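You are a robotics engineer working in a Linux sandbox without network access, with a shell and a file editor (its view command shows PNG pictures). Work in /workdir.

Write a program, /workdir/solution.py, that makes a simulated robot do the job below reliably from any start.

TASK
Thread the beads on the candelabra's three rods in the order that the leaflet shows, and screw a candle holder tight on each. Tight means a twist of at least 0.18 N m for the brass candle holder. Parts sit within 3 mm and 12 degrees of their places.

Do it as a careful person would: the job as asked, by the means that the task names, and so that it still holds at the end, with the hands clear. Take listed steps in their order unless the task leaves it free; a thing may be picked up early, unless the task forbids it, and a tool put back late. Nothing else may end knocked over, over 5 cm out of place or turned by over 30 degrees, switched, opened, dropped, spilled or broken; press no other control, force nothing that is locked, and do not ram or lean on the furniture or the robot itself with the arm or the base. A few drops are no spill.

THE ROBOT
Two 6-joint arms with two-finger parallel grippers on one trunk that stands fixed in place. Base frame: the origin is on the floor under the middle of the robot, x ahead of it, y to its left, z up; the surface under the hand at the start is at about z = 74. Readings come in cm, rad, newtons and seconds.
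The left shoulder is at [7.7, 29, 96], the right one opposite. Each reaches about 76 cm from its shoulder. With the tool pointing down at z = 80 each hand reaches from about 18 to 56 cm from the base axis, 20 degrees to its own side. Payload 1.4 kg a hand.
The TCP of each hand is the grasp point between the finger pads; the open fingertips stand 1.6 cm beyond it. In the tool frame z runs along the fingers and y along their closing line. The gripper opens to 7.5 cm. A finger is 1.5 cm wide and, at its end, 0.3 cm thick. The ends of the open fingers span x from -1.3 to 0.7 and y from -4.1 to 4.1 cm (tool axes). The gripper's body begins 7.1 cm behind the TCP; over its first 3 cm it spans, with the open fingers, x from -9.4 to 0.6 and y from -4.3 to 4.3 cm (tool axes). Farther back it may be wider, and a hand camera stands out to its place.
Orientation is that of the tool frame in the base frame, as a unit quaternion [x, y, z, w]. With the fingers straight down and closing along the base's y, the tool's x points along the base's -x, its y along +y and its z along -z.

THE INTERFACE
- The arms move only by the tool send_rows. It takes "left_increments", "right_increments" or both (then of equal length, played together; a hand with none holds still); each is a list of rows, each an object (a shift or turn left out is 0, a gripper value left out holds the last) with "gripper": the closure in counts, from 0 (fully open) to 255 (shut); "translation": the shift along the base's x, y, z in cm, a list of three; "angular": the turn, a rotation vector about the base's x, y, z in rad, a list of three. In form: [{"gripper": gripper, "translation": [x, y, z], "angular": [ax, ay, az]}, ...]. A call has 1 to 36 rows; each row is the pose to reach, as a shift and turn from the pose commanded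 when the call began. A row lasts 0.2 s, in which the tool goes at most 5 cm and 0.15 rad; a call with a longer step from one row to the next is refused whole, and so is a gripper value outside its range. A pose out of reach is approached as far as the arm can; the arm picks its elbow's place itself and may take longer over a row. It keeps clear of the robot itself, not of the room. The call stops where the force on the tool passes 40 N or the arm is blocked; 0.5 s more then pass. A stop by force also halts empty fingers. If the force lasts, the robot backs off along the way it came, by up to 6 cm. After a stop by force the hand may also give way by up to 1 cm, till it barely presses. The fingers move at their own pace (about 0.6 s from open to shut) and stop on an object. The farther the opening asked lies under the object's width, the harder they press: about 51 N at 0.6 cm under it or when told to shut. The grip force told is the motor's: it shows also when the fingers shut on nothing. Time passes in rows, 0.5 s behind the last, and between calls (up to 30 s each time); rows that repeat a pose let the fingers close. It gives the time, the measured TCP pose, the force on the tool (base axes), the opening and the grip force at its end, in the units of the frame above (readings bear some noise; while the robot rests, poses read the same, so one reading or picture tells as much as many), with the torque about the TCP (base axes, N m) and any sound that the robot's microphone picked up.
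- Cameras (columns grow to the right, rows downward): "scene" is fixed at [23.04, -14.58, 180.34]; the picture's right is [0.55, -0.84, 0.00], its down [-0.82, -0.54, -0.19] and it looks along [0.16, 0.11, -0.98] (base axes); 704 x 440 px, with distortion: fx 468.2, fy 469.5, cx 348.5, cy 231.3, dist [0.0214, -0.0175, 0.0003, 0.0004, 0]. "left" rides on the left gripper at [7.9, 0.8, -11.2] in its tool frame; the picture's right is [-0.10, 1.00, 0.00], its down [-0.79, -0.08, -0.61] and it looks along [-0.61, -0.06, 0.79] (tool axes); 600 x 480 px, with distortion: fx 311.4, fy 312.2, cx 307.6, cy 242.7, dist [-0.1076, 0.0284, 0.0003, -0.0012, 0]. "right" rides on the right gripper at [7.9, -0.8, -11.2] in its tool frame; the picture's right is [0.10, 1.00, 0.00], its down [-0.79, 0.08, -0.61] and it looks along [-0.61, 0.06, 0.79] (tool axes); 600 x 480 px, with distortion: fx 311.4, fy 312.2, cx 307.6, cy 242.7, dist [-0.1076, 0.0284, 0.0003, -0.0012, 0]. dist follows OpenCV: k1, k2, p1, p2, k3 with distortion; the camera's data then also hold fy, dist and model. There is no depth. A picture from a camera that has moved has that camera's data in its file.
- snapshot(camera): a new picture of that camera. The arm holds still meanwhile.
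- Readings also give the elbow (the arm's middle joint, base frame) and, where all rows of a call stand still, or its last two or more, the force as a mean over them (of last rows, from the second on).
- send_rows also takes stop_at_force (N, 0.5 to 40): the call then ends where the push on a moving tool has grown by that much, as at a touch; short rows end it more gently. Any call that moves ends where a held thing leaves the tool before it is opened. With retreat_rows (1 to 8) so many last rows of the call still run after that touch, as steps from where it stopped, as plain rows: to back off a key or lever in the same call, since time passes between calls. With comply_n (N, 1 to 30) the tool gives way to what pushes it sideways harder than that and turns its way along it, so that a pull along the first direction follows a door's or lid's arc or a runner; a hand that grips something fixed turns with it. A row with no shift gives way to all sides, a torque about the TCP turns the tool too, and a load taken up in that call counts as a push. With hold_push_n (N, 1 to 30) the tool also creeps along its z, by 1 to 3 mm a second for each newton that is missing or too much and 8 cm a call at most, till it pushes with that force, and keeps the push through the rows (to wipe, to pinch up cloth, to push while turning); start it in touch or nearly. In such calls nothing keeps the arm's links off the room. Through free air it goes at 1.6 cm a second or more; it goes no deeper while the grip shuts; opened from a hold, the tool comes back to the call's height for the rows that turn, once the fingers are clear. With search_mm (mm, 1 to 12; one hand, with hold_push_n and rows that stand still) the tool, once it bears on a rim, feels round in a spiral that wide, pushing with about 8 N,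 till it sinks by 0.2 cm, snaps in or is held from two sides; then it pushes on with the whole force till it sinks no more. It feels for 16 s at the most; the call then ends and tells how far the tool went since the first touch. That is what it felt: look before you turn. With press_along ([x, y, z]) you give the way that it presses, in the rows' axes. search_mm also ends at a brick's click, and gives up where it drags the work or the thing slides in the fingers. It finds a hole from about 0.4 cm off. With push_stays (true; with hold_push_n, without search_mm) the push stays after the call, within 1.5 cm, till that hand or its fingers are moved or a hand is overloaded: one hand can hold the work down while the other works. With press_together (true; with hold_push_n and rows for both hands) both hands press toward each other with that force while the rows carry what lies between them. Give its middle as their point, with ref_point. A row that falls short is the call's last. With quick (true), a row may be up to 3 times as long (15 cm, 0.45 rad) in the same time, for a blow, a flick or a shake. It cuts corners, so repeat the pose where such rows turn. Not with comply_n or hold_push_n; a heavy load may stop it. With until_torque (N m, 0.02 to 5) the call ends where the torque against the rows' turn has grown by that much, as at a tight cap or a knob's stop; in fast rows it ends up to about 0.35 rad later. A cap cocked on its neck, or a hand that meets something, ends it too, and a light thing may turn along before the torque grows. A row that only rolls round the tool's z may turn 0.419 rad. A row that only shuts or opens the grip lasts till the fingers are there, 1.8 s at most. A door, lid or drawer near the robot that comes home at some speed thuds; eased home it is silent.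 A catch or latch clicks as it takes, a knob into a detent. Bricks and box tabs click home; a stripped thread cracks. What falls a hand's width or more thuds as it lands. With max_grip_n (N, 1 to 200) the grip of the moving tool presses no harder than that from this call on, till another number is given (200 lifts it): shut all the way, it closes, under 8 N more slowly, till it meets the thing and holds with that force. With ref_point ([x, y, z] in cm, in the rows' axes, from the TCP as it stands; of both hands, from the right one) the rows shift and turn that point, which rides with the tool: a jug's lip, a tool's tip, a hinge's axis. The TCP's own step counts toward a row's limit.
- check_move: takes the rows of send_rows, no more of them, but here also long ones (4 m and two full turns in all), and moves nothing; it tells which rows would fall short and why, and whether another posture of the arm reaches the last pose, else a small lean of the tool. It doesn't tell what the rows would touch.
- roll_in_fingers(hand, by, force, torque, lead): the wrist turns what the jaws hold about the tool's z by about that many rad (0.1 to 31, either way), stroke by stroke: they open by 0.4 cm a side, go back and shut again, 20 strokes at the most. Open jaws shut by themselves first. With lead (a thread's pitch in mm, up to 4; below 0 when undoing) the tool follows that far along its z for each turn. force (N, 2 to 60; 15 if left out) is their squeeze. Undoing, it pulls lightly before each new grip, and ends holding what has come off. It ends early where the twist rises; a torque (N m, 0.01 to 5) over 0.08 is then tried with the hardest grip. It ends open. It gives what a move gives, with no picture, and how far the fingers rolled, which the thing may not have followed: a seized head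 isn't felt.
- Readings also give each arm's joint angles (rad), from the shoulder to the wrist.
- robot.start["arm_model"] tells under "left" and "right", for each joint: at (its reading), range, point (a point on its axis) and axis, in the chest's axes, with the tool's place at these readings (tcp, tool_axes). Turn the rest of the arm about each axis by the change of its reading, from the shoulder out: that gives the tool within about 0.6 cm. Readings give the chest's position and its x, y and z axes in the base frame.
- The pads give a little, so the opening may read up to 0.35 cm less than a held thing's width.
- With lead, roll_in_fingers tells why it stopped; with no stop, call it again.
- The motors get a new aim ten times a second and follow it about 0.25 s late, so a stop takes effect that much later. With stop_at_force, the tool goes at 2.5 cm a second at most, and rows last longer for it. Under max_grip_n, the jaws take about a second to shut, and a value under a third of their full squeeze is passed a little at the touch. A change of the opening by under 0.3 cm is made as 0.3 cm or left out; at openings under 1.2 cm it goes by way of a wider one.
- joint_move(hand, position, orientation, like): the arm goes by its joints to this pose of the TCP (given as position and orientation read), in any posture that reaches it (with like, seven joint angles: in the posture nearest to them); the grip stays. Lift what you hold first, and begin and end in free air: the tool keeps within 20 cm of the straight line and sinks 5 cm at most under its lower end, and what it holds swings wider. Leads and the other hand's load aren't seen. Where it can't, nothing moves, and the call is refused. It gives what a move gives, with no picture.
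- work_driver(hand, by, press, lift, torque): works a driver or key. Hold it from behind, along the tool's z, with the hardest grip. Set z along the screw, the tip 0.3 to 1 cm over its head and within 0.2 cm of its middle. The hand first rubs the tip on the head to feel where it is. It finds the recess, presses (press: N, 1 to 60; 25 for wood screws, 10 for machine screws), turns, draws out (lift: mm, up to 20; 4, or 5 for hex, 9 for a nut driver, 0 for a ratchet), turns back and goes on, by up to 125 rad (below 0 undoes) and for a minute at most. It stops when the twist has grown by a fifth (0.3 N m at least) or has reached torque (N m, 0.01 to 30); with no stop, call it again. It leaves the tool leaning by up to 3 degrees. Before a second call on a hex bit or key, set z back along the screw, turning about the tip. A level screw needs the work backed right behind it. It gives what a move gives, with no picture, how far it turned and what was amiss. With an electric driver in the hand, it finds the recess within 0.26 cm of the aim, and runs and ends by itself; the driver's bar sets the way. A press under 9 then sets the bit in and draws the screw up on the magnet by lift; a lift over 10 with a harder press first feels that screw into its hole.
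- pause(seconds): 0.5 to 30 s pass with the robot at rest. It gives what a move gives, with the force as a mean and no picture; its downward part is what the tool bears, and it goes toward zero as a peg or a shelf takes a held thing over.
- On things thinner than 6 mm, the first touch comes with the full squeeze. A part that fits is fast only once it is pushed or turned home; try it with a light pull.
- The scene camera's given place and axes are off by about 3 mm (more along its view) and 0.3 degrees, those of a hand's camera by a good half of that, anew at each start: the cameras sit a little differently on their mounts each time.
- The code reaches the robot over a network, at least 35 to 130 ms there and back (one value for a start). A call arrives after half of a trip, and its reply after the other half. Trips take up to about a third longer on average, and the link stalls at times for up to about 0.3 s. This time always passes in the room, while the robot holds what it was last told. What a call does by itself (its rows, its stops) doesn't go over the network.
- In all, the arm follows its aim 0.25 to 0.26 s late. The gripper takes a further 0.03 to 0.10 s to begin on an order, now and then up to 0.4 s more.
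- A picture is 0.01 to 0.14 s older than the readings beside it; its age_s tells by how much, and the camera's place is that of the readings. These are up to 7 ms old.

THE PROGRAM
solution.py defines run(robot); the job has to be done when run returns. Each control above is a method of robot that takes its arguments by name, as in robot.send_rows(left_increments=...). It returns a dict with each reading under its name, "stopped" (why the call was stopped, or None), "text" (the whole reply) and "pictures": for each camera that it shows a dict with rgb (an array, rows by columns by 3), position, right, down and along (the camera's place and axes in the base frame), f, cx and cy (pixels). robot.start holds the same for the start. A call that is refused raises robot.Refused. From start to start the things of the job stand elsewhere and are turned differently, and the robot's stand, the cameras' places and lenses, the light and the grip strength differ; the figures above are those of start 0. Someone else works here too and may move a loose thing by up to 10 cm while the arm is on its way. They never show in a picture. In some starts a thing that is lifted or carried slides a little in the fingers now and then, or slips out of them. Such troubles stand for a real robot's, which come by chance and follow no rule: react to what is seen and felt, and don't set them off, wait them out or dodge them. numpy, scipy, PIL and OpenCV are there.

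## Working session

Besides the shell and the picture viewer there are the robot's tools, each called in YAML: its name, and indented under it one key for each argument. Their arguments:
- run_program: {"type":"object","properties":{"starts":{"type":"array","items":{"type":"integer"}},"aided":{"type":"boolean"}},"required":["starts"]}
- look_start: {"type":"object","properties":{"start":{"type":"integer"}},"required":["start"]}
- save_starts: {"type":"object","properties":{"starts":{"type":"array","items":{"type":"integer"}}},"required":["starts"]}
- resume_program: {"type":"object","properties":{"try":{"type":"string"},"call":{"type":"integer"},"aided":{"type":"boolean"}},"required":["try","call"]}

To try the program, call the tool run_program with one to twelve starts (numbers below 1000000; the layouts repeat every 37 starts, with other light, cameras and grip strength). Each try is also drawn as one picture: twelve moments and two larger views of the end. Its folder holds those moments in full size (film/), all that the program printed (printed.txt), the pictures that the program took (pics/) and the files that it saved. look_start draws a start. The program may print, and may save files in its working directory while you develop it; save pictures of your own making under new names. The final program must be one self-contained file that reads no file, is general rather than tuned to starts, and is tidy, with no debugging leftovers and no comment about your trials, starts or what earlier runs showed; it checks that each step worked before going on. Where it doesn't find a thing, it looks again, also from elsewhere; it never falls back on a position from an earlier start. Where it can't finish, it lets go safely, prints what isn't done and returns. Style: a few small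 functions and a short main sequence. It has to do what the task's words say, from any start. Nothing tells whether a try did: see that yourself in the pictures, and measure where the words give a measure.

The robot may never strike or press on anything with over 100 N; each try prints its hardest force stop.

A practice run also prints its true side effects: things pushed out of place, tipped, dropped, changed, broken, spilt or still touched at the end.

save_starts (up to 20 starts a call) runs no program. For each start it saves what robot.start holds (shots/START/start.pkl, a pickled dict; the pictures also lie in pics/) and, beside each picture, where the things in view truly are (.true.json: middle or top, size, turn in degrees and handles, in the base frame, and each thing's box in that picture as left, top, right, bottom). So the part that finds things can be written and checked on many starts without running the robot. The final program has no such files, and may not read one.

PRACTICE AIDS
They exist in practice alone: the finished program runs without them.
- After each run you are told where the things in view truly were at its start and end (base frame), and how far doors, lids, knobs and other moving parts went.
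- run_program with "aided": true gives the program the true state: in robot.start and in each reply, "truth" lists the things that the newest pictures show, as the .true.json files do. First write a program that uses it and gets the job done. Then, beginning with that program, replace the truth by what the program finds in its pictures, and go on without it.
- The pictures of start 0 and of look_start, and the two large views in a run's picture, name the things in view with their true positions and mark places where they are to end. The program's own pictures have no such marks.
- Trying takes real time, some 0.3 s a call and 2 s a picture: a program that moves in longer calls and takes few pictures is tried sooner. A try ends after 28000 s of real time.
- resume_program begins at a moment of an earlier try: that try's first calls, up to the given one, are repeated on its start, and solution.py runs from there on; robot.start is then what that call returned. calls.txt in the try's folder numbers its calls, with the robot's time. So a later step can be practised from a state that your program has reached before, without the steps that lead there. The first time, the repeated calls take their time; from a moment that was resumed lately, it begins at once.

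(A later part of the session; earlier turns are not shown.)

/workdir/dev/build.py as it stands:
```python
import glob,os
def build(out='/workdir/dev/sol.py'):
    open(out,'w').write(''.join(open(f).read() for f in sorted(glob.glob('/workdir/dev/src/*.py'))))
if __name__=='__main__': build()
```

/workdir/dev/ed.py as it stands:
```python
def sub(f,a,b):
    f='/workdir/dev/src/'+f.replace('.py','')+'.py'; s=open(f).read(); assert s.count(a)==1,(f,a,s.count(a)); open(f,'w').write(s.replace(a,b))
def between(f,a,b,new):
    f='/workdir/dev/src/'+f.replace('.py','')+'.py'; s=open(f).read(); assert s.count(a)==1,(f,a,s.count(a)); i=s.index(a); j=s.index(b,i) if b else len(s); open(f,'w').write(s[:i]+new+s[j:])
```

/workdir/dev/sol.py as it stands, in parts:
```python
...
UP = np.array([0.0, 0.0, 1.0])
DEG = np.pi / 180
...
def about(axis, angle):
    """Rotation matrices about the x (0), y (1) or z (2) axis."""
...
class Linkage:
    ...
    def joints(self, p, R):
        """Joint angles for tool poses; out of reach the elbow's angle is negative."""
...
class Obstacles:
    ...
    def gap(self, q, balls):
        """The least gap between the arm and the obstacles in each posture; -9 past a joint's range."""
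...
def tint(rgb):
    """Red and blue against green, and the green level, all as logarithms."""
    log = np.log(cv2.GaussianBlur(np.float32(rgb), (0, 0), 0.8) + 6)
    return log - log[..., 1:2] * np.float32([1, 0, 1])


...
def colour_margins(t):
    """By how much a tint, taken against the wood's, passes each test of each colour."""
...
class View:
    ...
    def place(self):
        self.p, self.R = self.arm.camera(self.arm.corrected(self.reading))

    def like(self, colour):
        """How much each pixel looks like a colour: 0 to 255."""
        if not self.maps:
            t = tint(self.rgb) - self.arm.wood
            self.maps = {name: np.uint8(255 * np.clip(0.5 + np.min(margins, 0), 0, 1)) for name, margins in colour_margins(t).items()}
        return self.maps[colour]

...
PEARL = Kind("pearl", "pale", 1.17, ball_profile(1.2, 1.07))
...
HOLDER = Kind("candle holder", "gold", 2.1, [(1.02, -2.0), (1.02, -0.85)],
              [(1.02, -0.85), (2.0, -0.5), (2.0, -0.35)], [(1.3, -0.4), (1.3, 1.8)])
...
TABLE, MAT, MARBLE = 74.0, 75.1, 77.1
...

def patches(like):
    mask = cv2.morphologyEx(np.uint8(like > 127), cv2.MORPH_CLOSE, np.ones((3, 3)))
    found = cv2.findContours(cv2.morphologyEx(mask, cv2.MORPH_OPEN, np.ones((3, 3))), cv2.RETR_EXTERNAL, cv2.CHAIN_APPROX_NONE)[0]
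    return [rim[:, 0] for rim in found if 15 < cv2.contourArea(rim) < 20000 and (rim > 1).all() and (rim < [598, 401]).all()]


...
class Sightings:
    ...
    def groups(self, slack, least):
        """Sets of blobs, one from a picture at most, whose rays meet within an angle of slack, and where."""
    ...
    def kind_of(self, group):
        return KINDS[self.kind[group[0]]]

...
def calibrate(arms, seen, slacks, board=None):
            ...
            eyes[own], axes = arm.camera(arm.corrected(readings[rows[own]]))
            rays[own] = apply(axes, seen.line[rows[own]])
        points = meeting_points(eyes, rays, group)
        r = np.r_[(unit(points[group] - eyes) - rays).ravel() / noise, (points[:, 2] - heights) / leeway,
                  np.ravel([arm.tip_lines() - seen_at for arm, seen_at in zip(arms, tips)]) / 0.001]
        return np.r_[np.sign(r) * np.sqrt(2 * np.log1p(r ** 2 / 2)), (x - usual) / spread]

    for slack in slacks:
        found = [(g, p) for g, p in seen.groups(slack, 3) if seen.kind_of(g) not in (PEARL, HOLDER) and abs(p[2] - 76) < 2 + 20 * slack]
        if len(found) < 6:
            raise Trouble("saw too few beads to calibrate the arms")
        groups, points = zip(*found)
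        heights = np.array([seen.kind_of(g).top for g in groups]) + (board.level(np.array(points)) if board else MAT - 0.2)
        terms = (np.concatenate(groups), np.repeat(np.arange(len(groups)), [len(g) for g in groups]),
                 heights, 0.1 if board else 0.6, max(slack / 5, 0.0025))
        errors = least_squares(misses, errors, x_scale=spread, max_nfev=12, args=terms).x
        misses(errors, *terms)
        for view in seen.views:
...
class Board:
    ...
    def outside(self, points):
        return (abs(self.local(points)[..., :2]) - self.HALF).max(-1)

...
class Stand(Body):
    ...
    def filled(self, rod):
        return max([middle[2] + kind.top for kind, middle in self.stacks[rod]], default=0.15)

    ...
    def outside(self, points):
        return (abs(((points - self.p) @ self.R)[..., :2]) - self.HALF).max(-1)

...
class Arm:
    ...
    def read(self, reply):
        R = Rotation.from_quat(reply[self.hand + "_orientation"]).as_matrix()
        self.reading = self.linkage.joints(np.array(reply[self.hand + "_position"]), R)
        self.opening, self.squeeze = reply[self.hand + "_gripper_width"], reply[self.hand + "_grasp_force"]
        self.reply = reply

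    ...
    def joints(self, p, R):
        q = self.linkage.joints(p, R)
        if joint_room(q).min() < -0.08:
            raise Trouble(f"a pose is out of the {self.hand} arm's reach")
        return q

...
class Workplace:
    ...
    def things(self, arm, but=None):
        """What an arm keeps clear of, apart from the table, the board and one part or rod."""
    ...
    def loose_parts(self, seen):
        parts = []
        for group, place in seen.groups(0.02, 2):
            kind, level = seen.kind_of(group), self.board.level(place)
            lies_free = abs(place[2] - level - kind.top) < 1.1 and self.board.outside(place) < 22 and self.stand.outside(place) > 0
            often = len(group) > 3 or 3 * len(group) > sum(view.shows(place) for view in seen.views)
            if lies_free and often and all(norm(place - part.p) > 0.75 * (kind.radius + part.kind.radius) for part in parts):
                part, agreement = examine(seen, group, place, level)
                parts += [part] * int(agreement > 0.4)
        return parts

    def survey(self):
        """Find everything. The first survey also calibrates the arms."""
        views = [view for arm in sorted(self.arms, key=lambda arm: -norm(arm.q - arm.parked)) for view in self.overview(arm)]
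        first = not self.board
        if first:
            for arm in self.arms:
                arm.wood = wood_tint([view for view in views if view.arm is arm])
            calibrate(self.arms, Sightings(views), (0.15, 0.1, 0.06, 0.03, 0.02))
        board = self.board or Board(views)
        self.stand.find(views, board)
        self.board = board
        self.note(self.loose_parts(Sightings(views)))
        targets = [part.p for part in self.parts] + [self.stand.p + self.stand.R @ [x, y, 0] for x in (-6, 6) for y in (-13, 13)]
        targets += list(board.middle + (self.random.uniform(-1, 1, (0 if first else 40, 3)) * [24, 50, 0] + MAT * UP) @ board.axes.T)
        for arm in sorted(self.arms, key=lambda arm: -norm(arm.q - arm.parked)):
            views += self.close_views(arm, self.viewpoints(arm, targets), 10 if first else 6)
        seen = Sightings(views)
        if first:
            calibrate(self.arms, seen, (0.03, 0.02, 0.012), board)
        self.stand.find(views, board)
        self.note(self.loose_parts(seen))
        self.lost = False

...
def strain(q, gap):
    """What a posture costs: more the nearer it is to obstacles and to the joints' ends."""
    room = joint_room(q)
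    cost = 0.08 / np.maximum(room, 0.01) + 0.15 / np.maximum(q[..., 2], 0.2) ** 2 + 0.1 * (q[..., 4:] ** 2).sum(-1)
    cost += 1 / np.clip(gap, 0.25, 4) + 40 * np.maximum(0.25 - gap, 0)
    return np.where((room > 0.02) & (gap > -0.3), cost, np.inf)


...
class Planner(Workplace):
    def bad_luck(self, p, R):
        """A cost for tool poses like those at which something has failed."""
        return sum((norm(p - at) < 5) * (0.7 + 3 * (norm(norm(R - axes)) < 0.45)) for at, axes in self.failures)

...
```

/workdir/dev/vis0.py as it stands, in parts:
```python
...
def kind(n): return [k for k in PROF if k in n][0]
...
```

View /workdir/pics/a.png

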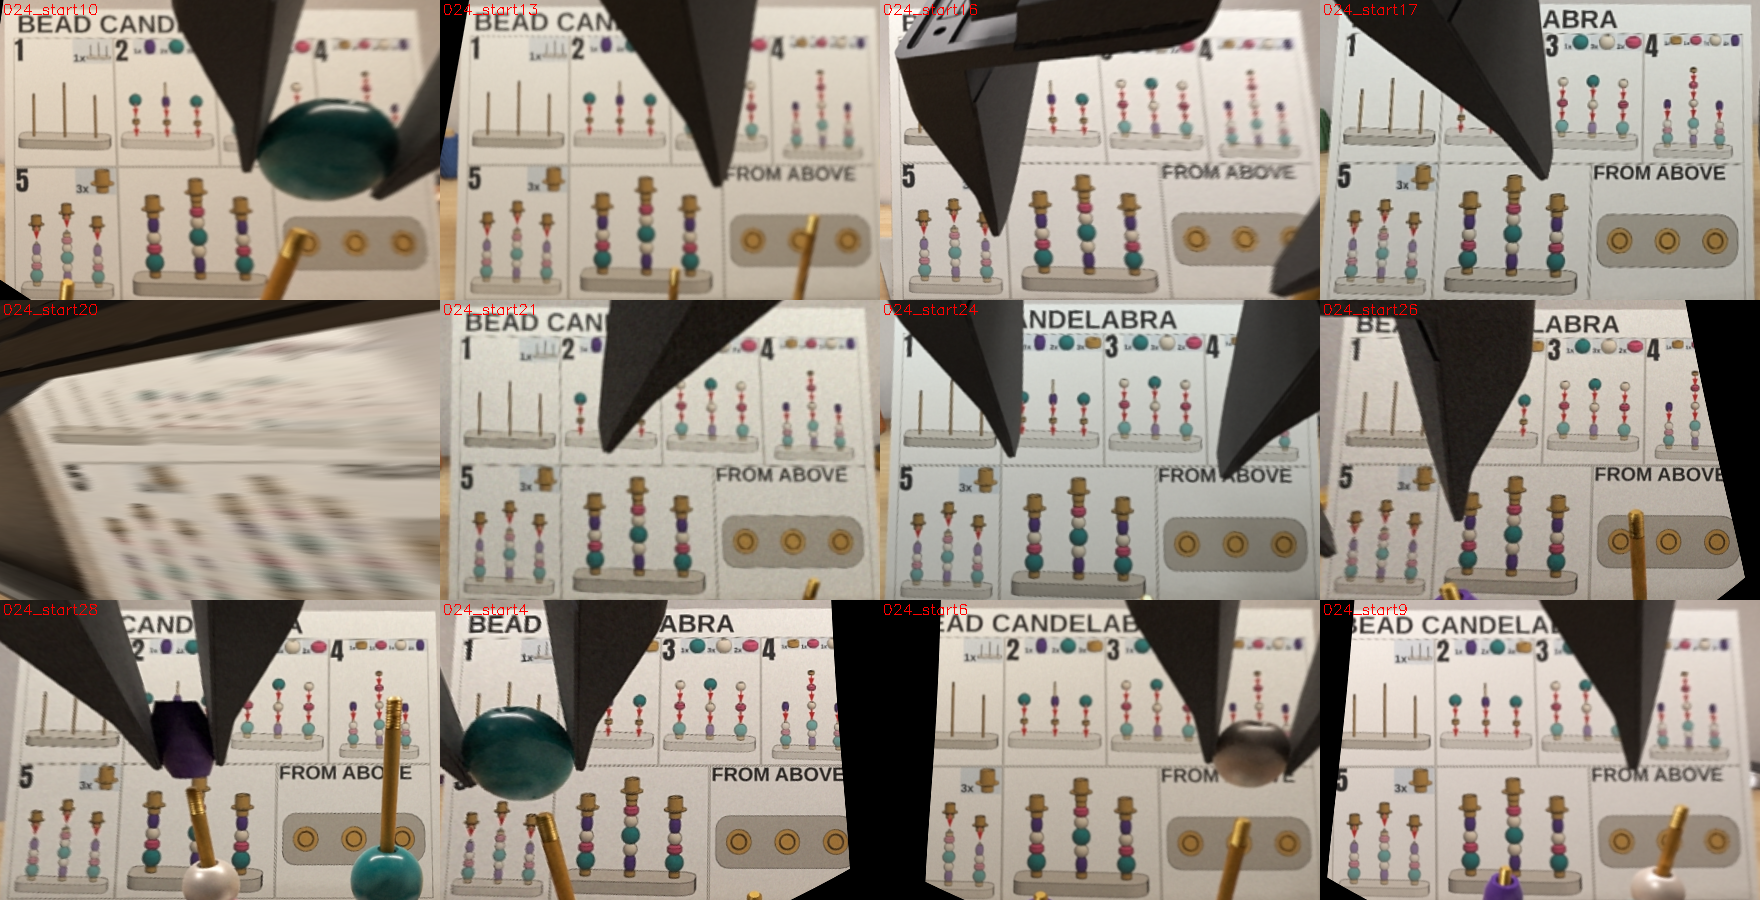

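```bash
cd /workdir/dev; cat > e27.py <<'E'
from ed import *
between('g_plan','        depth = 0.4 if kind is HOLDER','        return p, cost + self.bad_luck','''        depths = np.minimum([-1.0, 1.8, 5.0, 7.5], 0.4 if kind is HOLDER else self.stand.TIPS[rod, 2] - self.stand.filled(rod))
        q = arm.linkage.joints(np.array([p - depth * UP for depth in depths]), R)
        above, entered, *lowered = strain(q, things.gap(q, balls))
        cost = np.maximum(above, entered) + 0.18 * np.minimum(lowered, 5).sum(0) + 1.5 * (np.arcsin(-R[..., 2, 0]) - 20 * DEG) ** 2
''')
E
python3 e27.py && python3 build.py; cat > lint.py <<'E'
import ast,collections,re
s=open('/workdir/dev/sol.py').read(); t=ast.parse(s); c=collections.Counter(re.findall(r'\w+',s))
for n in ast.walk(t):
    if isinstance(n,(ast.FunctionDef,ast.ClassDef)) and c[n.name]<2: print('unused',n.name)
    if isinstance(n,ast.Name) and isinstance(n.ctx,ast.Store) and c[n.id]<2: print('unused',n.id)
    if isinstance(n,ast.alias) and c[(n.asname or n.name)]<2: print('unused',n.name)
    if isinstance(n,ast.FunctionDef):
        st={x.id for x in ast.walk(n) if isinstance(x,ast.Name) and isinstance(x.ctx,ast.Store)}|{a.arg for a in n.args.args}
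        ld={x.id for x in ast.walk(n) if isinstance(x,ast.Name) and isinstance(x.ctx,ast.Load)}
        if st-ld-{'_','self'}: print(n.name,st-ld-{'_','self'})
        if n.end_lineno-n.lineno>26: print('long',n.name,n.end_lineno-n.lineno)
for i,l in enumerate(s.split('\n')):
    if len(l)>130: print(i+1,len(l),l.strip()[:60])
print(len(s.split('\n')))
E
python3 lint.py; cat t_plan.py
```

```text
long route 30
long calibrate 31
unused run
302 134 self.maps = {name: np.uint8(255 * np.clip(0.5 + np.min(margi
387 132 AXES = np.vstack([UP] + [apply(about(2, np.linspace(0, 2 * n
511 136 found = [(g, p) for g, p in seen.groups(slack, 3) if seen.ki
1064 131 lies_free = abs(place[2] - level - kind.top) < 1.1 and self.
1084 133 targets += list(board.middle + (self.random.uniform(-1, 1, (
1196 131 cost = np.maximum(above, entered) + 0.18 * np.minimum(lowere
1565
from data import *
import time
W=pickle.load(open('world.pkl','rb'))
for run in RUNS:
    if len(sys.argv)>1 and run.split('start')[1] not in sys.argv[1:]: continue
    r=Dummy(); r.start=readlog(run)[0]['r']; w=Planner(r); E,w.board,w.stand.p,w.stand.R,P=W[run]

    w.parts=[Part(KINDS[k],p,a) for k,p,a in P]; t0=time.time(); s=''
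    for kind,rods in LEAFLET:
        for rod in rods:
            try:
                (c,arm,part,R,h),rel=w.choose(kind,rod)
                s+=' %s%d:%s%d/%.1f%s'%(kind.name[:2],rod,arm.hand[0],round(np.arcsin(-R[2,0])/DEG),c,'*' if rel else '')
                w.parts.remove(part)
            except Trouble as t: s+=' [%s %s]'%(t,[p.p for p in w.parts if p.kind is kind])
            w.stand.add(rod,kind)
    print(run,'%.0fs'%(time.time()-t0),s,flush=True)
```

```bash
cd /workdir/dev; cat > e28.py <<'E'
from ed import *
sub('b_view','''            t = tint(self.rgb) - self.arm.wood
            self.maps = {name: np.uint8(255 * np.clip(0.5 + np.min(margins, 0), 0, 1)) for name, margins in colour_margins(t).items()}
''','''            margins = colour_margins(tint(self.rgb) - self.arm.wood)
            self.maps = {name: np.uint8(255 * np.clip(0.5 + np.min(margins[name], 0), 0, 1)) for name in margins}
''')
between('c_parts','AXES = np.vstack','\n\ndef patches','''AXES = np.vstack([about(2, np.linspace(0, 2 * np.pi, int(50 * np.sin(tilt)) + 1, endpoint=False)) @ about(1, tilt) @ UP
                  for tilt in np.linspace(0, np.pi, 25)])  # directions all round, the upright one first
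''')
sub('c_parts','''        found = [(g, p) for g, p in seen.groups(slack, 3) if seen.kind_of(g) not in (PEARL, HOLDER) and abs(p[2] - 76) < 2 + 20 * slack]
''','''        found = [(group, place) for group, place in seen.groups(slack, 3)
                 if seen.kind_of(group) not in (PEARL, HOLDER) and abs(place[2] - 76) < 2 + 20 * slack]
''')
sub('f_world','''            lies_free = abs(place[2] - level - kind.top) < 1.1 and self.board.outside(place) < 22 and self.stand.outside(place) > 0
''','''            lies_free = abs(place[2] - level - kind.top) < 1.1 and self.stand.outside(place) > 0 > self.board.outside(place) - 22
''')
sub('f_world','''        targets += list(board.middle + (self.random.uniform(-1, 1, (0 if first else 40, 3)) * [24, 50, 0] + MAT * UP) @ board.axes.T)
''','''        if not first:
            targets += list(board.middle + MAT * UP + self.random.uniform(-1, 1, (40, 3)) * [24, 50, 0] @ board.axes.T)
''')
sub('g_plan','''        cost = np.maximum(above, entered) + 0.18 * np.minimum(lowered, 5).sum(0) + 1.5 * (np.arcsin(-R[..., 2, 0]) - 20 * DEG) ** 2
        return p, cost + self.bad_luck(p, R)''','''        cost = np.maximum(above, entered) + 0.18 * np.minimum(lowered, 5).sum(0)
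        return p, cost + 1.5 * (np.arcsin(-R[..., 2, 0]) - 20 * DEG) ** 2 + self.bad_luck(p, R)''')
E
python3 e28.py && python3 build.py; python3 lint.py; python3 - <<'E'
import sol,sol_024,numpy as np
print(abs(sol.AXES-sol_024.AXES).max())
E
timeout 500 python3 t_plan.py 18 29 30 31 32 34 35 2 5 8 11 12 | cut -c1-330
```

```text
long route 30
long calibrate 32
unused run
1567
0.0
015_start2 24s  go0:l28/-0.3 go1:r28/2.7 go2:r12/2.8 te0:l22/1.5 te2:r28/1.3 pu1:r28/1.5 pi0:r28/2.1 pi2:r28/2.0 pe0:l28/1.8 pe1:l33/2.2 pe2:r12/2.1 te1:r22/1.6 pu0:l22/1.5 pu2:r18/1.6 pe1:l33/2.5 pi1:l38/2.4 go1:l-2/15.8* ca0:l33/3.0 ca2:r28/2.9 ca1:r42/3.3
016_start8 22s  go0:l28/2.8 go1:r28/2.7 go2:r12/2.5 te0:r33/1.6 te2:l18/1.4 pu1:r28/1.5 pi0:l28/2.1 pi2:r22/1.9 pe0:l22/-0.0 pe1:l22/1.8 pe2:l18/1.7 te1:l33/1.7 pu0:l28/1.6 pu2:l12/1.7 pe1:r28/1.8 pi1:r33/2.2 go1:l18/4.0 ca0:l38/0.4 ca2:l18/3.0 ca1:r38/3.1
016_start18 19s  go0:l48/3.5 go1:r42/3.3 go2:r38/2.9 te0:l52/2.0 te2:r38/1.6 pu1:l52/0.1 pi0:l52/2.8 pi2:r42/2.9 pe0:l48/2.6 pe1:r42/2.7 pe2:l12/7.2* te1:r48/2.2 pu0:r52/2.5 pu2:r38/1.8 pe1:l42/14.0* pi1:l52/6.0 go1:l52/18.4 ca0:l52/1.6 ca2:r48/3.4 ca1:r52/4.0
```

```bash
cd /workdir/dev; cp sol.py sol_025.py; cat /workdir/solution.py
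```

```text
import sys; sys.path.insert(0,'/workdir/dev')
import wrap
def run(robot): wrap.go(robot)
```

run_program:
  starts: [29,30,31,32,34,35,2,5,8,11,12,18]
  aided: true

```text
start 29: the program ran to its end; ended at 1450 s after 1129 calls; force stops 0; side effects: none; picture: runs/025_start29/film.png
truly, at the start (base frame, cm): candelabra base middle [48.7, -4.7, 83.5], turned -101.0 degrees; gold spacer bead middle [59.9, 3.4, 75.6], turned -37.0 degrees; large teal bead middle [61.5, -38.8, 75.6], turned -141.0 degrees; pink faceted bead middle [38.5, -21.7, 76.0], turned 139.0 degrees; large cream pearl middle [44.6, 30.0, 76.2], turned 78.0 degrees; purple barrel bead middle [46.2, -36.6, 76.4], turned 162.0 degrees; gold spacer bead middle [52.1, 16.7, 75.6], turned -129.0 degrees; purple barrel bead middle [30.5, -20.4, 76.4], turned 88.0 degrees; large cream pearl middle [52.8, 34.5, 75.1], turned 40.0 degrees; large teal bead middle [24.7, -20.2, 75.5], turned -168.0 degrees; large cream pearl middle [40.1, 20.6, 76.2], turned -108.0 degrees; pink faceted bead middle [33.9, -31.5, 76.0], turned -16.0 degrees; gold spacer bead middle [52.6, -30.3, 75.6], turned 110.0 degrees; gold spacer bead middle [56.8, -31.6, 74.5], turned 141.0 degrees; large teal bead middle [46.0, 14.2, 76.6], turned 121.0 degrees; pink faceted bead middle [58.7, 32.0, 74.9], turned 172.0 degrees
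truly, at the end (base frame, cm): candelabra base middle [48.6, -4.6, 83.5], turned -101.0 degrees; gold spacer bead middle [48.6, -4.6, 90.5], turned -34.0 degrees; large teal bead middle [48.7, -4.6, 84.6], turned -118.0 degrees; pink faceted bead middle [47.2, -12.4, 82.3], turned 131.0 degrees; large cream pearl middle [48.6, -4.6, 82.0], turned 51.0 degrees; purple barrel bead middle [48.6, -4.6, 79.7], turned -157.0 degrees; gold spacer bead middle [50.0, 3.0, 77.8], turned -144.0 degrees; purple barrel bead middle [47.2, -12.3, 86.6], turned 61.0 degrees; large cream pearl middle [50.1, 3.0, 84.2], turned 9.0 degrees; large teal bead middle [47.2, -12.3, 79.9], turned 116.0 degrees; large cream pearl middle [47.2, -12.3, 84.2], turned -148.0 degrees; pink faceted bead middle [48.6, -4.7, 89.1], turned 70.0 degrees; gold spacer bead middle [48.6, -4.7, 77.8], turned 139.0 degrees; gold spacer bead middle [47.1, -12.3, 77.8], turned 149.0 degrees; large teal bead middle [50.1, 3.1, 79.9], turned 114.0 degrees; pink faceted bead middle [50.1, 3.0, 82.3], turned -173.0 degrees
stacks [6, 8, 6] real 5485 cpu 80

start 30: the program ran to its end; ended at 1766 s after 1280 calls; force stops 0; side effects: none; picture: runs/025_start30/film.png
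truly, at the start (base frame, cm): candelabra base middle [50.6, 5.5, 83.5], turned -84.0 degrees; gold spacer bead middle [57.5, 11.2, 75.6], turned 101.0 degrees; large teal bead middle [35.3, -22.7, 76.6], turned -43.0 degrees; pink faceted bead middle [44.7, -11.9, 76.0], turned 14.0 degrees; large cream pearl middle [36.6, 37.2, 76.1], turned -84.0 degrees; purple barrel bead middle [62.7, -19.7, 76.4], turned 31.0 degrees; gold spacer bead middle [34.1, 21.4, 75.6], turned -131.0 degrees; purple barrel bead middle [61.9, -11.7, 76.4], turned -119.0 degrees; large cream pearl middle [48.5, 37.7, 76.1], turned 1.0 degrees; large teal bead middle [37.0, -14.1, 76.6], turned -121.0 degrees; large cream pearl middle [53.3, 29.4, 76.1], turned -84.0 degrees; pink faceted bead middle [42.3, -27.5, 76.0], turned -115.0 degrees; gold spacer bead middle [57.9, -15.4, 75.6], turned 153.0 degrees; gold spacer bead middle [51.6, -14.6, 75.6], turned -30.0 degrees; large teal bead middle [46.6, 23.7, 76.6], turned 155.0 degrees; pink faceted bead middle [32.5, 29.9, 76.0], turned -83.0 degrees
truly, at the end (base frame, cm): candelabra base middle [50.5, 5.9, 83.5], turned -84.0 degrees; gold spacer bead middle [49.7, 13.6, 77.8], turned 79.0 degrees; large teal bead middle [50.5, 5.8, 84.6], turned 16.0 degrees; pink faceted bead middle [49.7, 13.6, 82.3], turned 43.0 degrees; large cream pearl middle [50.5, 5.8, 87.1], turned -94.0 degrees; purple barrel bead middle [49.6, 13.6, 86.6], turned 47.0 degrees; gold spacer bead middle [50.5, 5.9, 77.8], turned -94.0 degrees; purple barrel bead middle [51.3, -1.9, 86.6], turned -106.0 degrees; large cream pearl middle [50.5, 5.8, 82.0], turned -39.0 degrees; large teal bead middle [51.3, -1.9, 79.9], turned -150.0 degrees; large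 cream pearl middle [49.7, 13.7, 84.2], turned -99.0 degrees; pink faceted bead middle [51.3, -1.9, 82.3], turned -92.0 degrees; gold spacer bead middle [50.5, 5.8, 90.5], turned 168.0 degrees; gold spacer bead middle [51.3, -1.8, 77.8], turned -29.0 degrees; large teal bead middle [49.6, 13.7, 79.9], turned 145.0 degrees; pink faceted bead middle [50.5, 5.8, 89.1], turned -49.0 degrees
274 a purple bead is not where it was seen
849 the candle holder is not seen on its rod
stacks [6, 8, 6] real 6339 cpu 93

start 31: the program ran to its end; ended at 1782 s after 1345 calls; force stops 0; side effects: none; picture: runs/025_start31/film.png
truly, at the start (base frame, cm): candelabra base middle [53.1, -4.3, 83.5], turned -89.0 degrees; gold spacer bead middle [62.0, 13.9, 75.6], turned 66.0 degrees; large teal bead middle [50.9, -24.5, 76.6], turned -65.0 degrees; pink faceted bead middle [47.7, -36.5, 76.0], turned -19.0 degrees; large cream pearl middle [51.7, 33.1, 75.2], turned -172.0 degrees; purple barrel bead middle [61.8, -21.5, 76.4], turned 163.0 degrees; gold spacer bead middle [51.2, 19.1, 75.6], turned -89.0 degrees; purple barrel bead middle [40.7, -23.5, 76.4], turned -2.0 degrees; large cream pearl middle [35.9, 22.7, 76.2], turned 40.0 degrees; large teal bead middle [37.2, -31.0, 76.6], turned 14.0 degrees; large cream pearl middle [63.8, 23.2, 75.1], turned -58.0 degrees; pink faceted bead middle [47.6, -30.1, 76.0], turned -131.0 degrees; gold spacer bead middle [33.1, -25.1, 74.5], turned -120.0 degrees; gold spacer bead middle [56.5, -24.3, 75.6], turned -163.0 degrees; large teal bead middle [42.2, 9.7, 76.6], turned -118.0 degrees; pink faceted bead middle [45.6, 33.5, 74.9], turned 49.0 degrees
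truly, at the end (base frame, cm): candelabra base middle [53.2, -4.1, 83.5], turned -88.0 degrees; gold spacer bead middle [53.3, -4.1, 90.5], turned 45.0 degrees; large teal bead middle [53.6, -11.8, 79.9], turned -57.0 degrees; pink faceted bead middle [53.6, -11.9, 82.3], turned 5.0 degrees; large cream pearl middle [53.3, -4.1, 87.1], turned 84.0 degrees; purple barrel bead middle [52.9, 3.6, 86.6], turned 178.0 degrees; gold spacer bead middle [52.8, 3.7, 77.8], turned -103.0 degrees; purple barrel bead middle [53.6, -11.9, 86.6], turned 23.0 degrees; large cream pearl middle [52.9, 3.6, 84.2], turned 76.0 degrees; large teal bead middle [53.2, -4.1, 84.6], turned 95.0 degrees; large cream pearl middle [53.6, -11.9, 84.2], turned -55.0 degrees; pink faceted bead middle [53.3, -4.1, 89.1], turned -101.0 degrees; gold spacer bead middle [53.6, -11.9, 77.8], turned -103.0 degrees; gold spacer bead middle [53.3, -4.1, 77.8], turned -139.0 degrees; large teal bead middle [53.0, 3.7, 79.9], turned -123.0 degrees; pink faceted bead middle [52.9, 3.7, 82.3], turned 72.0 degrees
917 thud
924 the candle holder is not seen on its rod
stacks [6, 8, 6] real 6640 cpu 89

start 32: the program ran to its end; ended at 1342 s after 1020 calls; force stops 0; side effects: none; picture: runs/025_start32/film.png
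truly, at the start (base frame, cm): candelabra base middle [45.5, 0.8, 83.5], turned -92.0 degrees; gold spacer bead middle [49.8, 20.6, 75.6], turned 74.0 degrees; large teal bead middle [43.4, -16.2, 76.6], turned -92.0 degrees; pink faceted bead middle [48.5, -26.4, 76.0], turned 99.0 degrees; large cream pearl middle [27.9, 25.5, 76.1], turned -100.0 degrees; purple barrel bead middle [29.5, -21.9, 76.4], turned 102.0 degrees; gold spacer bead middle [31.0, 14.8, 75.6], turned -71.0 degrees; purple barrel bead middle [50.7, -20.3, 76.4], turned 153.0 degrees; large cream pearl middle [47.3, 26.2, 76.1], turned -19.0 degrees; large teal bead middle [37.1, -16.5, 76.6], turned -52.0 degrees; large cream pearl middle [37.9, -5.3, 76.1], turned 69.0 degrees; pink faceted bead middle [26.8, -28.8, 76.0], turned 171.0 degrees; gold spacer bead middle [35.4, -28.7, 75.6], turned 112.0 degrees; gold spacer bead middle [36.9, -25.1, 75.6], turned -13.0 degrees; large teal bead middle [43.1, 17.0, 76.6], turned -131.0 degrees; pink faceted bead middle [56.1, 26.4, 76.0], turned 162.0 degrees
truly, at the end (base frame, cm): candelabra base middle [45.5, 1.1, 83.5], turned -93.0 degrees; gold spacer bead middle [45.9, 8.9, 77.8], turned 73.0 degrees; large teal bead middle [45.2, -6.7, 79.9], turned -93.0 degrees; pink faceted bead middle [45.1, -6.8, 82.3], turned 112.0 degrees; large cream pearl middle [45.5, 1.1, 87.1], turned 149.0 degrees; purple barrel bead middle [45.2, -6.7, 86.6], turned 45.0 degrees; gold spacer bead middle [45.4, 1.0, 77.8], turned -124.0 degrees; purple barrel bead middle [45.4, 1.1, 79.7], turned -177.0 degrees; large cream pearl middle [45.4, 1.0, 82.0], turned -45.0 degrees; large teal bead middle [45.4, 1.0, 84.6], turned -46.0 degrees; large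 cream pearl middle [45.9, 8.9, 84.2], turned 59.0 degrees; pink faceted bead middle [45.5, 1.1, 89.1], turned 119.0 degrees; gold spacer bead middle [45.5, 1.0, 90.5], turned 94.0 degrees; gold spacer bead middle [45.1, -6.8, 77.8], turned -43.0 degrees; large teal bead middle [45.8, 8.9, 79.9], turned -123.0 degrees; pink faceted bead middle [45.8, 8.8, 82.3], turned 146.0 degrees
stacks [6, 8, 6] real 5072 cpu 63

start 34: the program ran to its end; ended at 1525 s after 1221 calls; force stops 0; side effects: none; picture: runs/025_start34/film.png
truly, at the start (base frame, cm): candelabra base middle [48.9, -1.9, 83.5], turned -77.0 degrees; gold spacer bead middle [58.4, -9.6, 75.6], turned 49.0 degrees; large teal bead middle [36.1, -27.9, 76.6], turned -178.0 degrees; pink faceted bead middle [59.4, -18.7, 76.0], turned 123.0 degrees; large cream pearl middle [41.1, 36.3, 75.1], turned -71.0 degrees; purple barrel bead middle [53.9, -33.6, 76.4], turned -73.0 degrees; gold spacer bead middle [44.5, 13.5, 75.6], turned -45.0 degrees; purple barrel bead middle [63.2, -24.8, 76.4], turned -58.0 degrees; large cream pearl middle [28.1, 20.3, 76.1], turned -152.0 degrees; large teal bead middle [64.7, -30.2, 76.6], turned -71.0 degrees; large cream pearl middle [27.7, 12.5, 76.2], turned 45.0 degrees; pink faceted bead middle [58.9, -28.0, 76.0], turned -119.0 degrees; gold spacer bead middle [53.0, -19.8, 75.6], turned -115.0 degrees; gold spacer bead middle [43.2, -32.8, 75.6], turned -81.0 degrees; large teal bead middle [36.9, 18.6, 76.6], turned -116.0 degrees; pink faceted bead middle [31.7, 33.1, 74.9], turned 15.0 degrees
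truly, at the end (base frame, cm): candelabra base middle [48.6, -1.8, 83.5], turned -78.0 degrees; gold spacer bead middle [47.0, 5.8, 77.8], turned 64.0 degrees; large teal bead middle [50.3, -9.5, 79.9], turned -164.0 degrees; pink faceted bead middle [50.3, -9.4, 82.3], turned 133.0 degrees; large cream pearl middle [47.0, 5.9, 84.2], turned -91.0 degrees; purple barrel bead middle [47.0, 5.9, 86.6], turned -35.0 degrees; gold spacer bead middle [48.6, -1.8, 90.5], turned -78.0 degrees; purple barrel bead middle [50.3, -9.4, 86.6], turned -39.0 degrees; large cream pearl middle [48.6, -1.8, 87.1], turned 153.0 degrees; large teal bead middle [48.6, -1.8, 84.6], turned -67.0 degrees; large cream pearl middle [48.6, -1.9, 82.0], turned 6.0 degrees; pink faceted bead middle [47.0, 5.9, 82.3], turned -92.0 degrees; gold spacer bead middle [48.6, -1.8, 77.8], turned -101.0 degrees; gold spacer bead middle [50.3, -9.5, 77.8], turned -59.0 degrees; large teal bead middle [47.0, 5.8, 79.9], turned -109.0 degrees; pink faceted bead middle [48.6, -1.8, 89.1], turned 43.0 degrees
694 the left arm stopped: stopped in row 4 (left hand): the held thing left the tool; the commanded pose
stacks [6, 8, 6] real 5693 cpu 68

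start 35: the program ran to its end; ended at 1422 s after 1151 calls; force stops 0; side effects: none; picture: runs/025_start35/film.png
truly, at the start (base frame, cm): candelabra base middle [48.1, -14.8, 83.5], turned -96.0 degrees; gold spacer bead middle [59.6, 5.6, 75.6], turned -42.0 degrees; large teal bead middle [43.8, -37.2, 76.6], turned 19.0 degrees; pink faceted bead middle [55.7, -47.7, 75.2], turned -106.0 degrees; large cream pearl middle [35.9, 19.6, 76.1], turned -17.0 degrees; purple barrel bead middle [34.1, -36.4, 76.4], turned -79.0 degrees; gold spacer bead middle [49.2, 8.8, 75.6], turned -96.0 degrees; purple barrel bead middle [49.3, -34.9, 76.4], turned 16.0 degrees; large cream pearl middle [33.9, 13.5, 76.2], turned 117.0 degrees; large teal bead middle [39.5, -31.3, 76.6], turned 81.0 degrees; large cream pearl middle [30.5, -7.4, 76.2], turned 172.0 degrees; pink faceted bead middle [55.2, -39.5, 76.0], turned 73.0 degrees; gold spacer bead middle [50.0, -40.4, 75.6], turned -162.0 degrees; gold spacer bead middle [45.7, -41.9, 75.6], turned -15.0 degrees; large teal bead middle [48.5, 2.3, 76.6], turned -96.0 degrees; pink faceted bead middle [62.7, 21.9, 74.9], turned 137.0 degrees
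truly, at the end (base frame, cm): candelabra base middle [47.9, -14.8, 83.5], turned -97.0 degrees; gold spacer bead middle [47.9, -14.8, 90.5], turned -43.0 degrees; large teal bead middle [48.8, -7.0, 79.9], turned 26.0 degrees; pink faceted bead middle [47.9, -14.8, 89.1], turned -93.0 degrees; large cream pearl middle [47.9, -14.8, 87.1], turned -62.0 degrees; purple barrel bead middle [47.0, -22.5, 86.6], turned -57.0 degrees; gold spacer bead middle [47.0, -22.6, 77.8], turned -137.0 degrees; purple barrel bead middle [47.8, -14.8, 79.7], turned 16.0 degrees; large cream pearl middle [48.7, -7.1, 84.2], turned 59.0 degrees; large teal bead middle [46.9, -22.6, 79.9], turned 88.0 degrees; large cream pearl middle [47.8, -14.8, 82.0], turned 145.0 degrees; pink faceted bead middle [48.8, -7.0, 82.3], turned 72.0 degrees; gold spacer bead middle [48.8, -7.0, 77.8], turned -140.0 degrees; gold spacer bead middle [47.9, -14.8, 77.8], turned 52.0 degrees; large teal bead middle [47.9, -14.8, 84.6], turned -122.0 degrees; pink faceted bead middle [47.0, -22.5, 82.3], turned 149.0 degrees
stacks [6, 8, 6] real 5380 cpu 73

start 2: the program ran to its end; ended at 1473 s after 1093 calls; force stops 0; side effects: none; picture: runs/025_start2/film.png
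truly, at the start (base frame, cm): candelabra base middle [46.0, -3.8, 83.5], turned -85.0 degrees; gold spacer bead middle [52.6, 11.5, 75.6], turned -145.0 degrees; large teal bead middle [54.4, -21.7, 76.6], turned 36.0 degrees; pink faceted bead middle [58.0, -28.9, 76.0], turned 42.0 degrees; large cream pearl middle [29.5, 28.7, 76.1], turned -45.0 degrees; purple barrel bead middle [34.5, -27.7, 76.4], turned 85.0 degrees; gold spacer bead middle [25.6, 1.1, 75.0], turned 34.0 degrees; purple barrel bead middle [49.1, -35.7, 76.4], turned 130.0 degrees; large cream pearl middle [39.9, 33.2, 75.1], turned -55.0 degrees; large teal bead middle [37.1, -34.1, 76.6], turned 124.0 degrees; large cream pearl middle [48.8, 20.1, 76.1], turned -85.0 degrees; pink faceted bead middle [47.2, -24.9, 76.0], turned -82.0 degrees; gold spacer bead middle [28.8, -22.1, 75.6], turned 90.0 degrees; gold spacer bead middle [44.9, -34.0, 75.6], turned 7.0 degrees; large teal bead middle [36.4, 16.8, 76.6], turned -109.0 degrees; pink faceted bead middle [50.9, 34.0, 74.9], turned 3.0 degrees
truly, at the end (base frame, cm): candelabra base middle [45.8, -3.7, 83.5], turned -86.0 degrees; gold spacer bead middle [45.2, 4.1, 77.8], turned -147.0 degrees; large teal bead middle [46.4, -11.5, 79.9], turned 38.0 degrees; pink faceted bead middle [46.4, -11.4, 82.3], turned 62.0 degrees; large cream pearl middle [45.8, -3.7, 87.1], turned -163.0 degrees; purple barrel bead middle [46.4, -11.5, 86.6], turned 98.0 degrees; gold spacer bead middle [45.8, -3.7, 90.5], turned 39.0 degrees; purple barrel bead middle [45.8, -3.7, 79.7], turned 173.0 degrees; large cream pearl middle [45.9, -3.8, 82.0], turned -53.0 degrees; large teal bead middle [45.8, -3.7, 84.6], turned 157.0 degrees; large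 cream pearl middle [45.2, 4.0, 84.2], turned -113.0 degrees; pink faceted bead middle [45.2, 4.1, 82.3], turned -62.0 degrees; gold spacer bead middle [46.4, -11.5, 77.8], turned 67.0 degrees; gold spacer bead middle [45.8, -3.8, 77.8], turned 43.0 degrees; large teal bead middle [45.2, 4.1, 79.9], turned -114.0 degrees; pink faceted bead middle [45.8, -3.7, 89.1], turned 19.0 degrees
stacks [6, 8, 6] real 5412 cpu 73

start 5: the program ran to its end; ended at 1453 s after 1115 calls; force stops 0; side effects: none; picture: runs/025_start5/film.png
truly, at the start (base frame, cm): candelabra base middle [46.1, -0.5, 83.5], turned -93.0 degrees; gold spacer bead middle [53.0, -6.1, 75.6], turned 51.0 degrees; large teal bead middle [52.1, -21.3, 76.6], turned -92.0 degrees; pink faceted bead middle [28.4, -27.6, 76.0], turned 40.0 degrees; large cream pearl middle [45.5, 35.8, 75.1], turned 52.0 degrees; purple barrel bead middle [33.6, -28.0, 76.4], turned -158.0 degrees; gold spacer bead middle [29.1, 22.4, 75.6], turned -21.0 degrees; purple barrel bead middle [35.6, -17.5, 76.4], turned 40.0 degrees; large cream pearl middle [29.9, 27.8, 76.2], turned 5.0 degrees; large teal bead middle [44.0, -20.1, 76.6], turned 47.0 degrees; large cream pearl middle [52.3, 22.7, 76.1], turned -93.0 degrees; pink faceted bead middle [29.9, -18.7, 76.0], turned 37.0 degrees; gold spacer bead middle [56.9, -26.9, 74.5], turned 95.0 degrees; gold spacer bead middle [56.3, -31.9, 74.5], turned -39.0 degrees; large teal bead middle [40.6, 16.3, 76.6], turned 21.0 degrees; pink faceted bead middle [54.2, 33.1, 76.0], turned 10.0 degrees
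truly, at the end (base frame, cm): candelabra base middle [46.1, -0.5, 83.5], turned -93.0 degrees; gold spacer bead middle [46.6, 7.3, 77.8], turned 96.0 degrees; large teal bead middle [45.7, -8.4, 79.9], turned -78.0 degrees; pink faceted bead middle [46.2, -0.5, 89.1], turned 154.0 degrees; large cream pearl middle [46.2, -0.5, 87.1], turned -70.0 degrees; purple barrel bead middle [45.7, -8.3, 86.6], turned -129.0 degrees; gold spacer bead middle [46.2, -0.5, 90.5], turned 39.0 degrees; purple barrel bead middle [46.6, 7.3, 86.6], turned 91.0 degrees; large cream pearl middle [45.7, -8.3, 84.2], turned 63.0 degrees; large teal bead middle [46.1, -0.5, 84.6], turned 68.0 degrees; large cream pearl middle [46.5, 7.2, 84.2], turned -118.0 degrees; pink faceted bead middle [45.7, -8.3, 82.3], turned 13.0 degrees; gold spacer bead middle [46.1, -0.5, 77.8], turned 135.0 degrees; gold spacer bead middle [45.7, -8.3, 77.8], turned -23.0 degrees; large teal bead middle [46.6, 7.2, 79.9], turned 69.0 degrees; pink faceted bead middle [46.5, 7.3, 82.3], turned -14.0 degrees
103 a gold spacer is not where it was seen
stacks [6, 8, 6] real 5453 cpu 64

start 8: the program ran to its end; ended at 1368 s after 1094 calls; force stops 0; side effects: none; picture: runs/025_start8/film.png
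truly, at the start (base frame, cm): candelabra base middle [41.7, 1.2, 83.5], turned 9.0 degrees; gold spacer bead middle [45.5, 27.1, 75.6], turned -81.0 degrees; large teal bead middle [28.6, -14.9, 76.6], turned -4.0 degrees; pink faceted bead middle [45.1, -9.3, 76.0], turned 9.0 degrees; large cream pearl middle [35.8, 48.2, 75.1], turned -99.0 degrees; purple barrel bead middle [52.7, -16.4, 76.4], turned 106.0 degrees; gold spacer bead middle [23.6, 26.8, 75.6], turned 15.0 degrees; purple barrel bead middle [33.1, -12.0, 76.4], turned 17.0 degrees; large cream pearl middle [48.2, 36.7, 76.2], turned -121.0 degrees; large teal bead middle [50.5, -10.1, 76.6], turned -29.0 degrees; large cream pearl middle [25.8, 5.8, 76.2], turned -135.0 degrees; pink faceted bead middle [60.7, -12.5, 74.9], turned 20.0 degrees; gold spacer bead middle [34.4, -19.9, 75.6], turned 1.0 degrees; gold spacer bead middle [56.2, -20.5, 75.6], turned -163.0 degrees; large teal bead middle [36.5, 29.7, 76.6], turned 90.0 degrees; pink faceted bead middle [44.8, 43.7, 76.0], turned 17.0 degrees
truly, at the end (base frame, cm): candelabra base middle [41.7, 1.4, 83.5], turned 9.0 degrees; gold spacer bead middle [49.5, 2.7, 77.8], turned -97.0 degrees; large teal bead middle [41.8, 1.3, 84.6], turned 81.0 degrees; pink faceted bead middle [34.1, 0.1, 82.3], turned 46.0 degrees; large cream pearl middle [41.8, 1.4, 87.1], turned 157.0 degrees; purple barrel bead middle [41.8, 1.4, 79.7], turned 153.0 degrees; gold spacer bead middle [41.7, 1.4, 90.5], turned -114.0 degrees; purple barrel bead middle [49.4, 2.6, 86.6], turned 65.0 degrees; large cream pearl middle [41.8, 1.4, 82.0], turned -170.0 degrees; large teal bead middle [49.4, 2.6, 79.9], turned -23.0 degrees; large cream pearl middle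 [49.5, 2.6, 84.2], turned -23.0 degrees; pink faceted bead middle [41.8, 1.4, 89.1], turned 42.0 degrees; gold spacer bead middle [34.1, 0.2, 77.8], turned 54.0 degrees; gold spacer bead middle [41.8, 1.3, 77.8], turned -111.0 degrees; large teal bead middle [34.1, 0.1, 79.9], turned 30.0 degrees; pink faceted bead middle [49.4, 2.6, 82.3], turned -28.0 degrees
stacks [6, 8, 6] real 5132 cpu 65

start 11: the program ran to its end; ended at 1388 s after 1100 calls; force stops 0; side effects: none; picture: runs/025_start11/film.png
truly, at the start (base frame, cm): candelabra base middle [46.1, -6.8, 83.5], turned -85.0 degrees; gold spacer bead middle [54.6, -12.7, 75.6], turned -85.0 degrees; large teal bead middle [39.2, -34.6, 76.6], turned 113.0 degrees; pink faceted bead middle [28.6, -34.0, 75.3], turned 23.0 degrees; large cream pearl middle [33.4, 29.2, 75.2], turned -7.0 degrees; purple barrel bead middle [37.2, -25.1, 76.4], turned -100.0 degrees; gold spacer bead middle [34.8, 15.4, 75.6], turned 63.0 degrees; purple barrel bead middle [33.3, -36.0, 76.4], turned -8.0 degrees; large cream pearl middle [38.9, 30.4, 75.1], turned -4.0 degrees; large teal bead middle [45.8, -38.2, 76.6], turned -3.0 degrees; large cream pearl middle [28.9, 13.7, 76.2], turned -17.0 degrees; pink faceted bead middle [30.6, -27.7, 76.0], turned 161.0 degrees; gold spacer bead middle [54.2, -32.0, 75.6], turned 71.0 degrees; gold spacer bead middle [54.7, -27.1, 75.6], turned 4.0 degrees; large teal bead middle [32.1, 5.8, 76.6], turned 9.0 degrees; pink faceted bead middle [48.8, 31.8, 74.9], turned 120.0 degrees
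truly, at the end (base frame, cm): candelabra base middle [45.9, -6.8, 83.5], turned -85.0 degrees; gold spacer bead middle [45.2, 0.9, 77.8], turned -56.0 degrees; large teal bead middle [45.8, -6.8, 84.6], turned 150.0 degrees; pink faceted bead middle [45.8, -6.8, 89.1], turned 132.0 degrees; large cream pearl middle [45.8, -6.8, 87.1], turned -5.0 degrees; purple barrel bead middle [45.8, -6.8, 79.7], turned -72.0 degrees; gold spacer bead middle [45.8, -6.8, 90.5], turned 31.0 degrees; purple barrel bead middle [46.6, -14.6, 86.6], turned 28.0 degrees; large cream pearl middle [46.6, -14.6, 84.2], turned 42.0 degrees; large teal bead middle [45.2, 0.9, 79.9], turned 26.0 degrees; large cream pearl middle [45.2, 1.0, 84.2], turned -62.0 degrees; pink faceted bead middle [46.6, -14.6, 82.3], turned 156.0 degrees; gold spacer bead middle [45.9, -6.8, 77.8], turned 101.0 degrees; gold spacer bead middle [46.5, -14.5, 77.8], turned 19.0 degrees; large teal bead middle [46.6, -14.6, 79.9], turned -57.0 degrees; pink faceted bead middle [45.2, 1.0, 82.3], turned 124.0 degrees
stacks [6, 8, 6] real 5148 cpu 82

start 12: the program ran to its end; ended at 1482 s after 1133 calls; force stops 0; side effects: none; picture: runs/025_start12/film.png
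truly, at the start (base frame, cm): candelabra base middle [50.9, -4.8, 83.5], turned -79.0 degrees; gold spacer bead middle [58.4, 5.8, 75.6], turned -172.0 degrees; large teal bead middle [60.0, -30.2, 76.6], turned 94.0 degrees; pink faceted bead middle [39.5, -26.5, 76.0], turned 19.0 degrees; large cream pearl middle [28.4, 25.5, 76.1], turned -54.0 degrees; purple barrel bead middle [46.8, -22.5, 76.4], turned -117.0 degrees; gold spacer bead middle [45.1, 18.0, 75.6], turned -79.0 degrees; purple barrel bead middle [36.6, -31.0, 76.4], turned 19.0 degrees; large cream pearl middle [41.1, 18.8, 76.1], turned -157.0 degrees; large teal bead middle [53.0, -36.7, 76.6], turned 113.0 degrees; large cream pearl middle [51.5, 19.2, 76.1], turned -79.0 degrees; pink faceted bead middle [43.3, -31.0, 76.0], turned -139.0 degrees; gold spacer bead middle [62.0, -34.4, 75.6], turned 66.0 degrees; gold spacer bead middle [43.2, -35.2, 75.6], turned 116.0 degrees; large teal bead middle [46.0, 13.3, 76.6], turned 43.0 degrees; pink faceted bead middle [40.7, 32.9, 74.9], turned 161.0 degrees
truly, at the end (base frame, cm): candelabra base middle [50.6, -4.8, 83.5], turned -80.0 degrees; gold spacer bead middle [49.2, 2.9, 77.8], turned -173.0 degrees; large teal bead middle [50.6, -4.8, 84.6], turned 112.0 degrees; pink faceted bead middle [50.6, -4.8, 89.1], turned 38.0 degrees; large cream pearl middle [50.6, -4.8, 87.1], turned -10.0 degrees; purple barrel bead middle [49.3, 2.9, 86.6], turned -95.0 degrees; gold spacer bead middle [50.6, -4.8, 90.5], turned -98.0 degrees; purple barrel bead middle [52.0, -12.5, 86.6], turned 1.0 degrees; large cream pearl middle [52.0, -12.5, 84.2], turned -173.0 degrees; large teal bead middle [52.0, -12.4, 79.9], turned 134.0 degrees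; large cream pearl middle [49.3, 2.9, 84.2], turned -92.0 degrees; pink faceted bead middle [52.0, -12.5, 82.3], turned -120.0 degrees; gold spacer bead middle [52.0, -12.5, 77.8], turned 140.0 degrees; gold spacer bead middle [50.6, -4.7, 77.8], turned -147.0 degrees; large teal bead middle [49.2, 2.9, 79.9], turned 56.0 degrees; pink faceted bead middle [49.2, 2.8, 82.3], turned 159.0 degrees
71 a gold spacer is not where it was seen
stacks [6, 8, 6] real 6230 cpu 58

start 18: the program ran to its end; ended at 1328 s after 1197 calls; force stops 0; side effects: none; picture: runs/025_start18/film.png
truly, at the start (base frame, cm): candelabra base middle [61.1, -6.3, 83.5], turned -101.0 degrees; gold spacer bead middle [69.8, 3.4, 75.6], turned 20.0 degrees; large teal bead middle [51.9, -29.7, 76.6], turned 57.0 degrees; pink faceted bead middle [42.1, -20.6, 76.0], turned -33.0 degrees; large cream pearl middle [54.3, 31.9, 75.1], turned 115.0 degrees; purple barrel bead middle [47.0, -31.2, 76.4], turned 168.0 degrees; gold spacer bead middle [44.5, 5.8, 75.6], turned -79.0 degrees; purple barrel bead middle [60.1, -35.4, 76.4], turned 127.0 degrees; large cream pearl middle [52.7, 21.7, 76.1], turned -160.0 degrees; large teal bead middle [40.5, -31.6, 76.6], turned 81.0 degrees; large cream pearl middle [65.5, 11.1, 76.1], turned -125.0 degrees; pink faceted bead middle [68.1, -34.6, 74.9], turned -12.0 degrees; gold spacer bead middle [52.6, -37.3, 75.6], turned 84.0 degrees; gold spacer bead middle [47.9, -22.0, 75.6], turned 48.0 degrees; large teal bead middle [57.6, 17.2, 76.6], turned -146.0 degrees; pink faceted bead middle [62.5, 31.0, 74.9], turned -37.0 degrees
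truly, at the end (base frame, cm): candelabra base middle [60.9, -6.3, 83.5], turned -100.0 degrees; gold spacer bead middle [56.8, 1.5, 75.6], turned 122.0 degrees; large teal bead middle [59.5, -13.9, 79.9], turned 81.0 degrees; pink faceted bead middle [62.3, 1.4, 82.3], turned -12.0 degrees; large cream pearl middle [60.9, -6.3, 87.1], turned 164.0 degrees; purple barrel bead middle [59.5, -14.0, 86.6], turned 171.0 degrees; gold spacer bead middle [62.3, 1.5, 77.8], turned -101.0 degrees; purple barrel bead middle [60.9, -6.3, 79.7], turned 141.0 degrees; large cream pearl middle [62.3, 1.4, 84.2], turned 168.0 degrees; large teal bead middle [60.9, -6.3, 84.6], turned 54.0 degrees; large cream pearl middle [59.5, -13.9, 84.2], turned -162.0 degrees; pink faceted bead middle [59.5, -14.0, 82.3], turned 6.0 degrees; gold spacer bead middle [60.9, -6.2, 77.8], turned 114.0 degrees; gold spacer bead middle [59.5, -14.0, 77.8], turned 56.0 degrees; large teal bead middle [62.3, 1.4, 79.9], turned -162.0 degrees; pink faceted bead middle [60.9, -6.2, 89.0], turned 1.0 degrees
294 thud
723 the fingers did not get round a gold spacer
742 saw no parts
805 the fingers did not get round a gold spacer
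824 saw no parts
887 the fingers did not get round a gold spacer
1140 the gold spacer is not seen on its rod
1197 found no gold spacer that can be taken
Stopped because found no gold spacer that can be taken. Not done:
  gold spacer on the middle rod
  candle holder on the left rod
  candle holder on the right rod
  candle holder on the middle rod
stacks [5, 6, 5] real 2705 cpu 100
```

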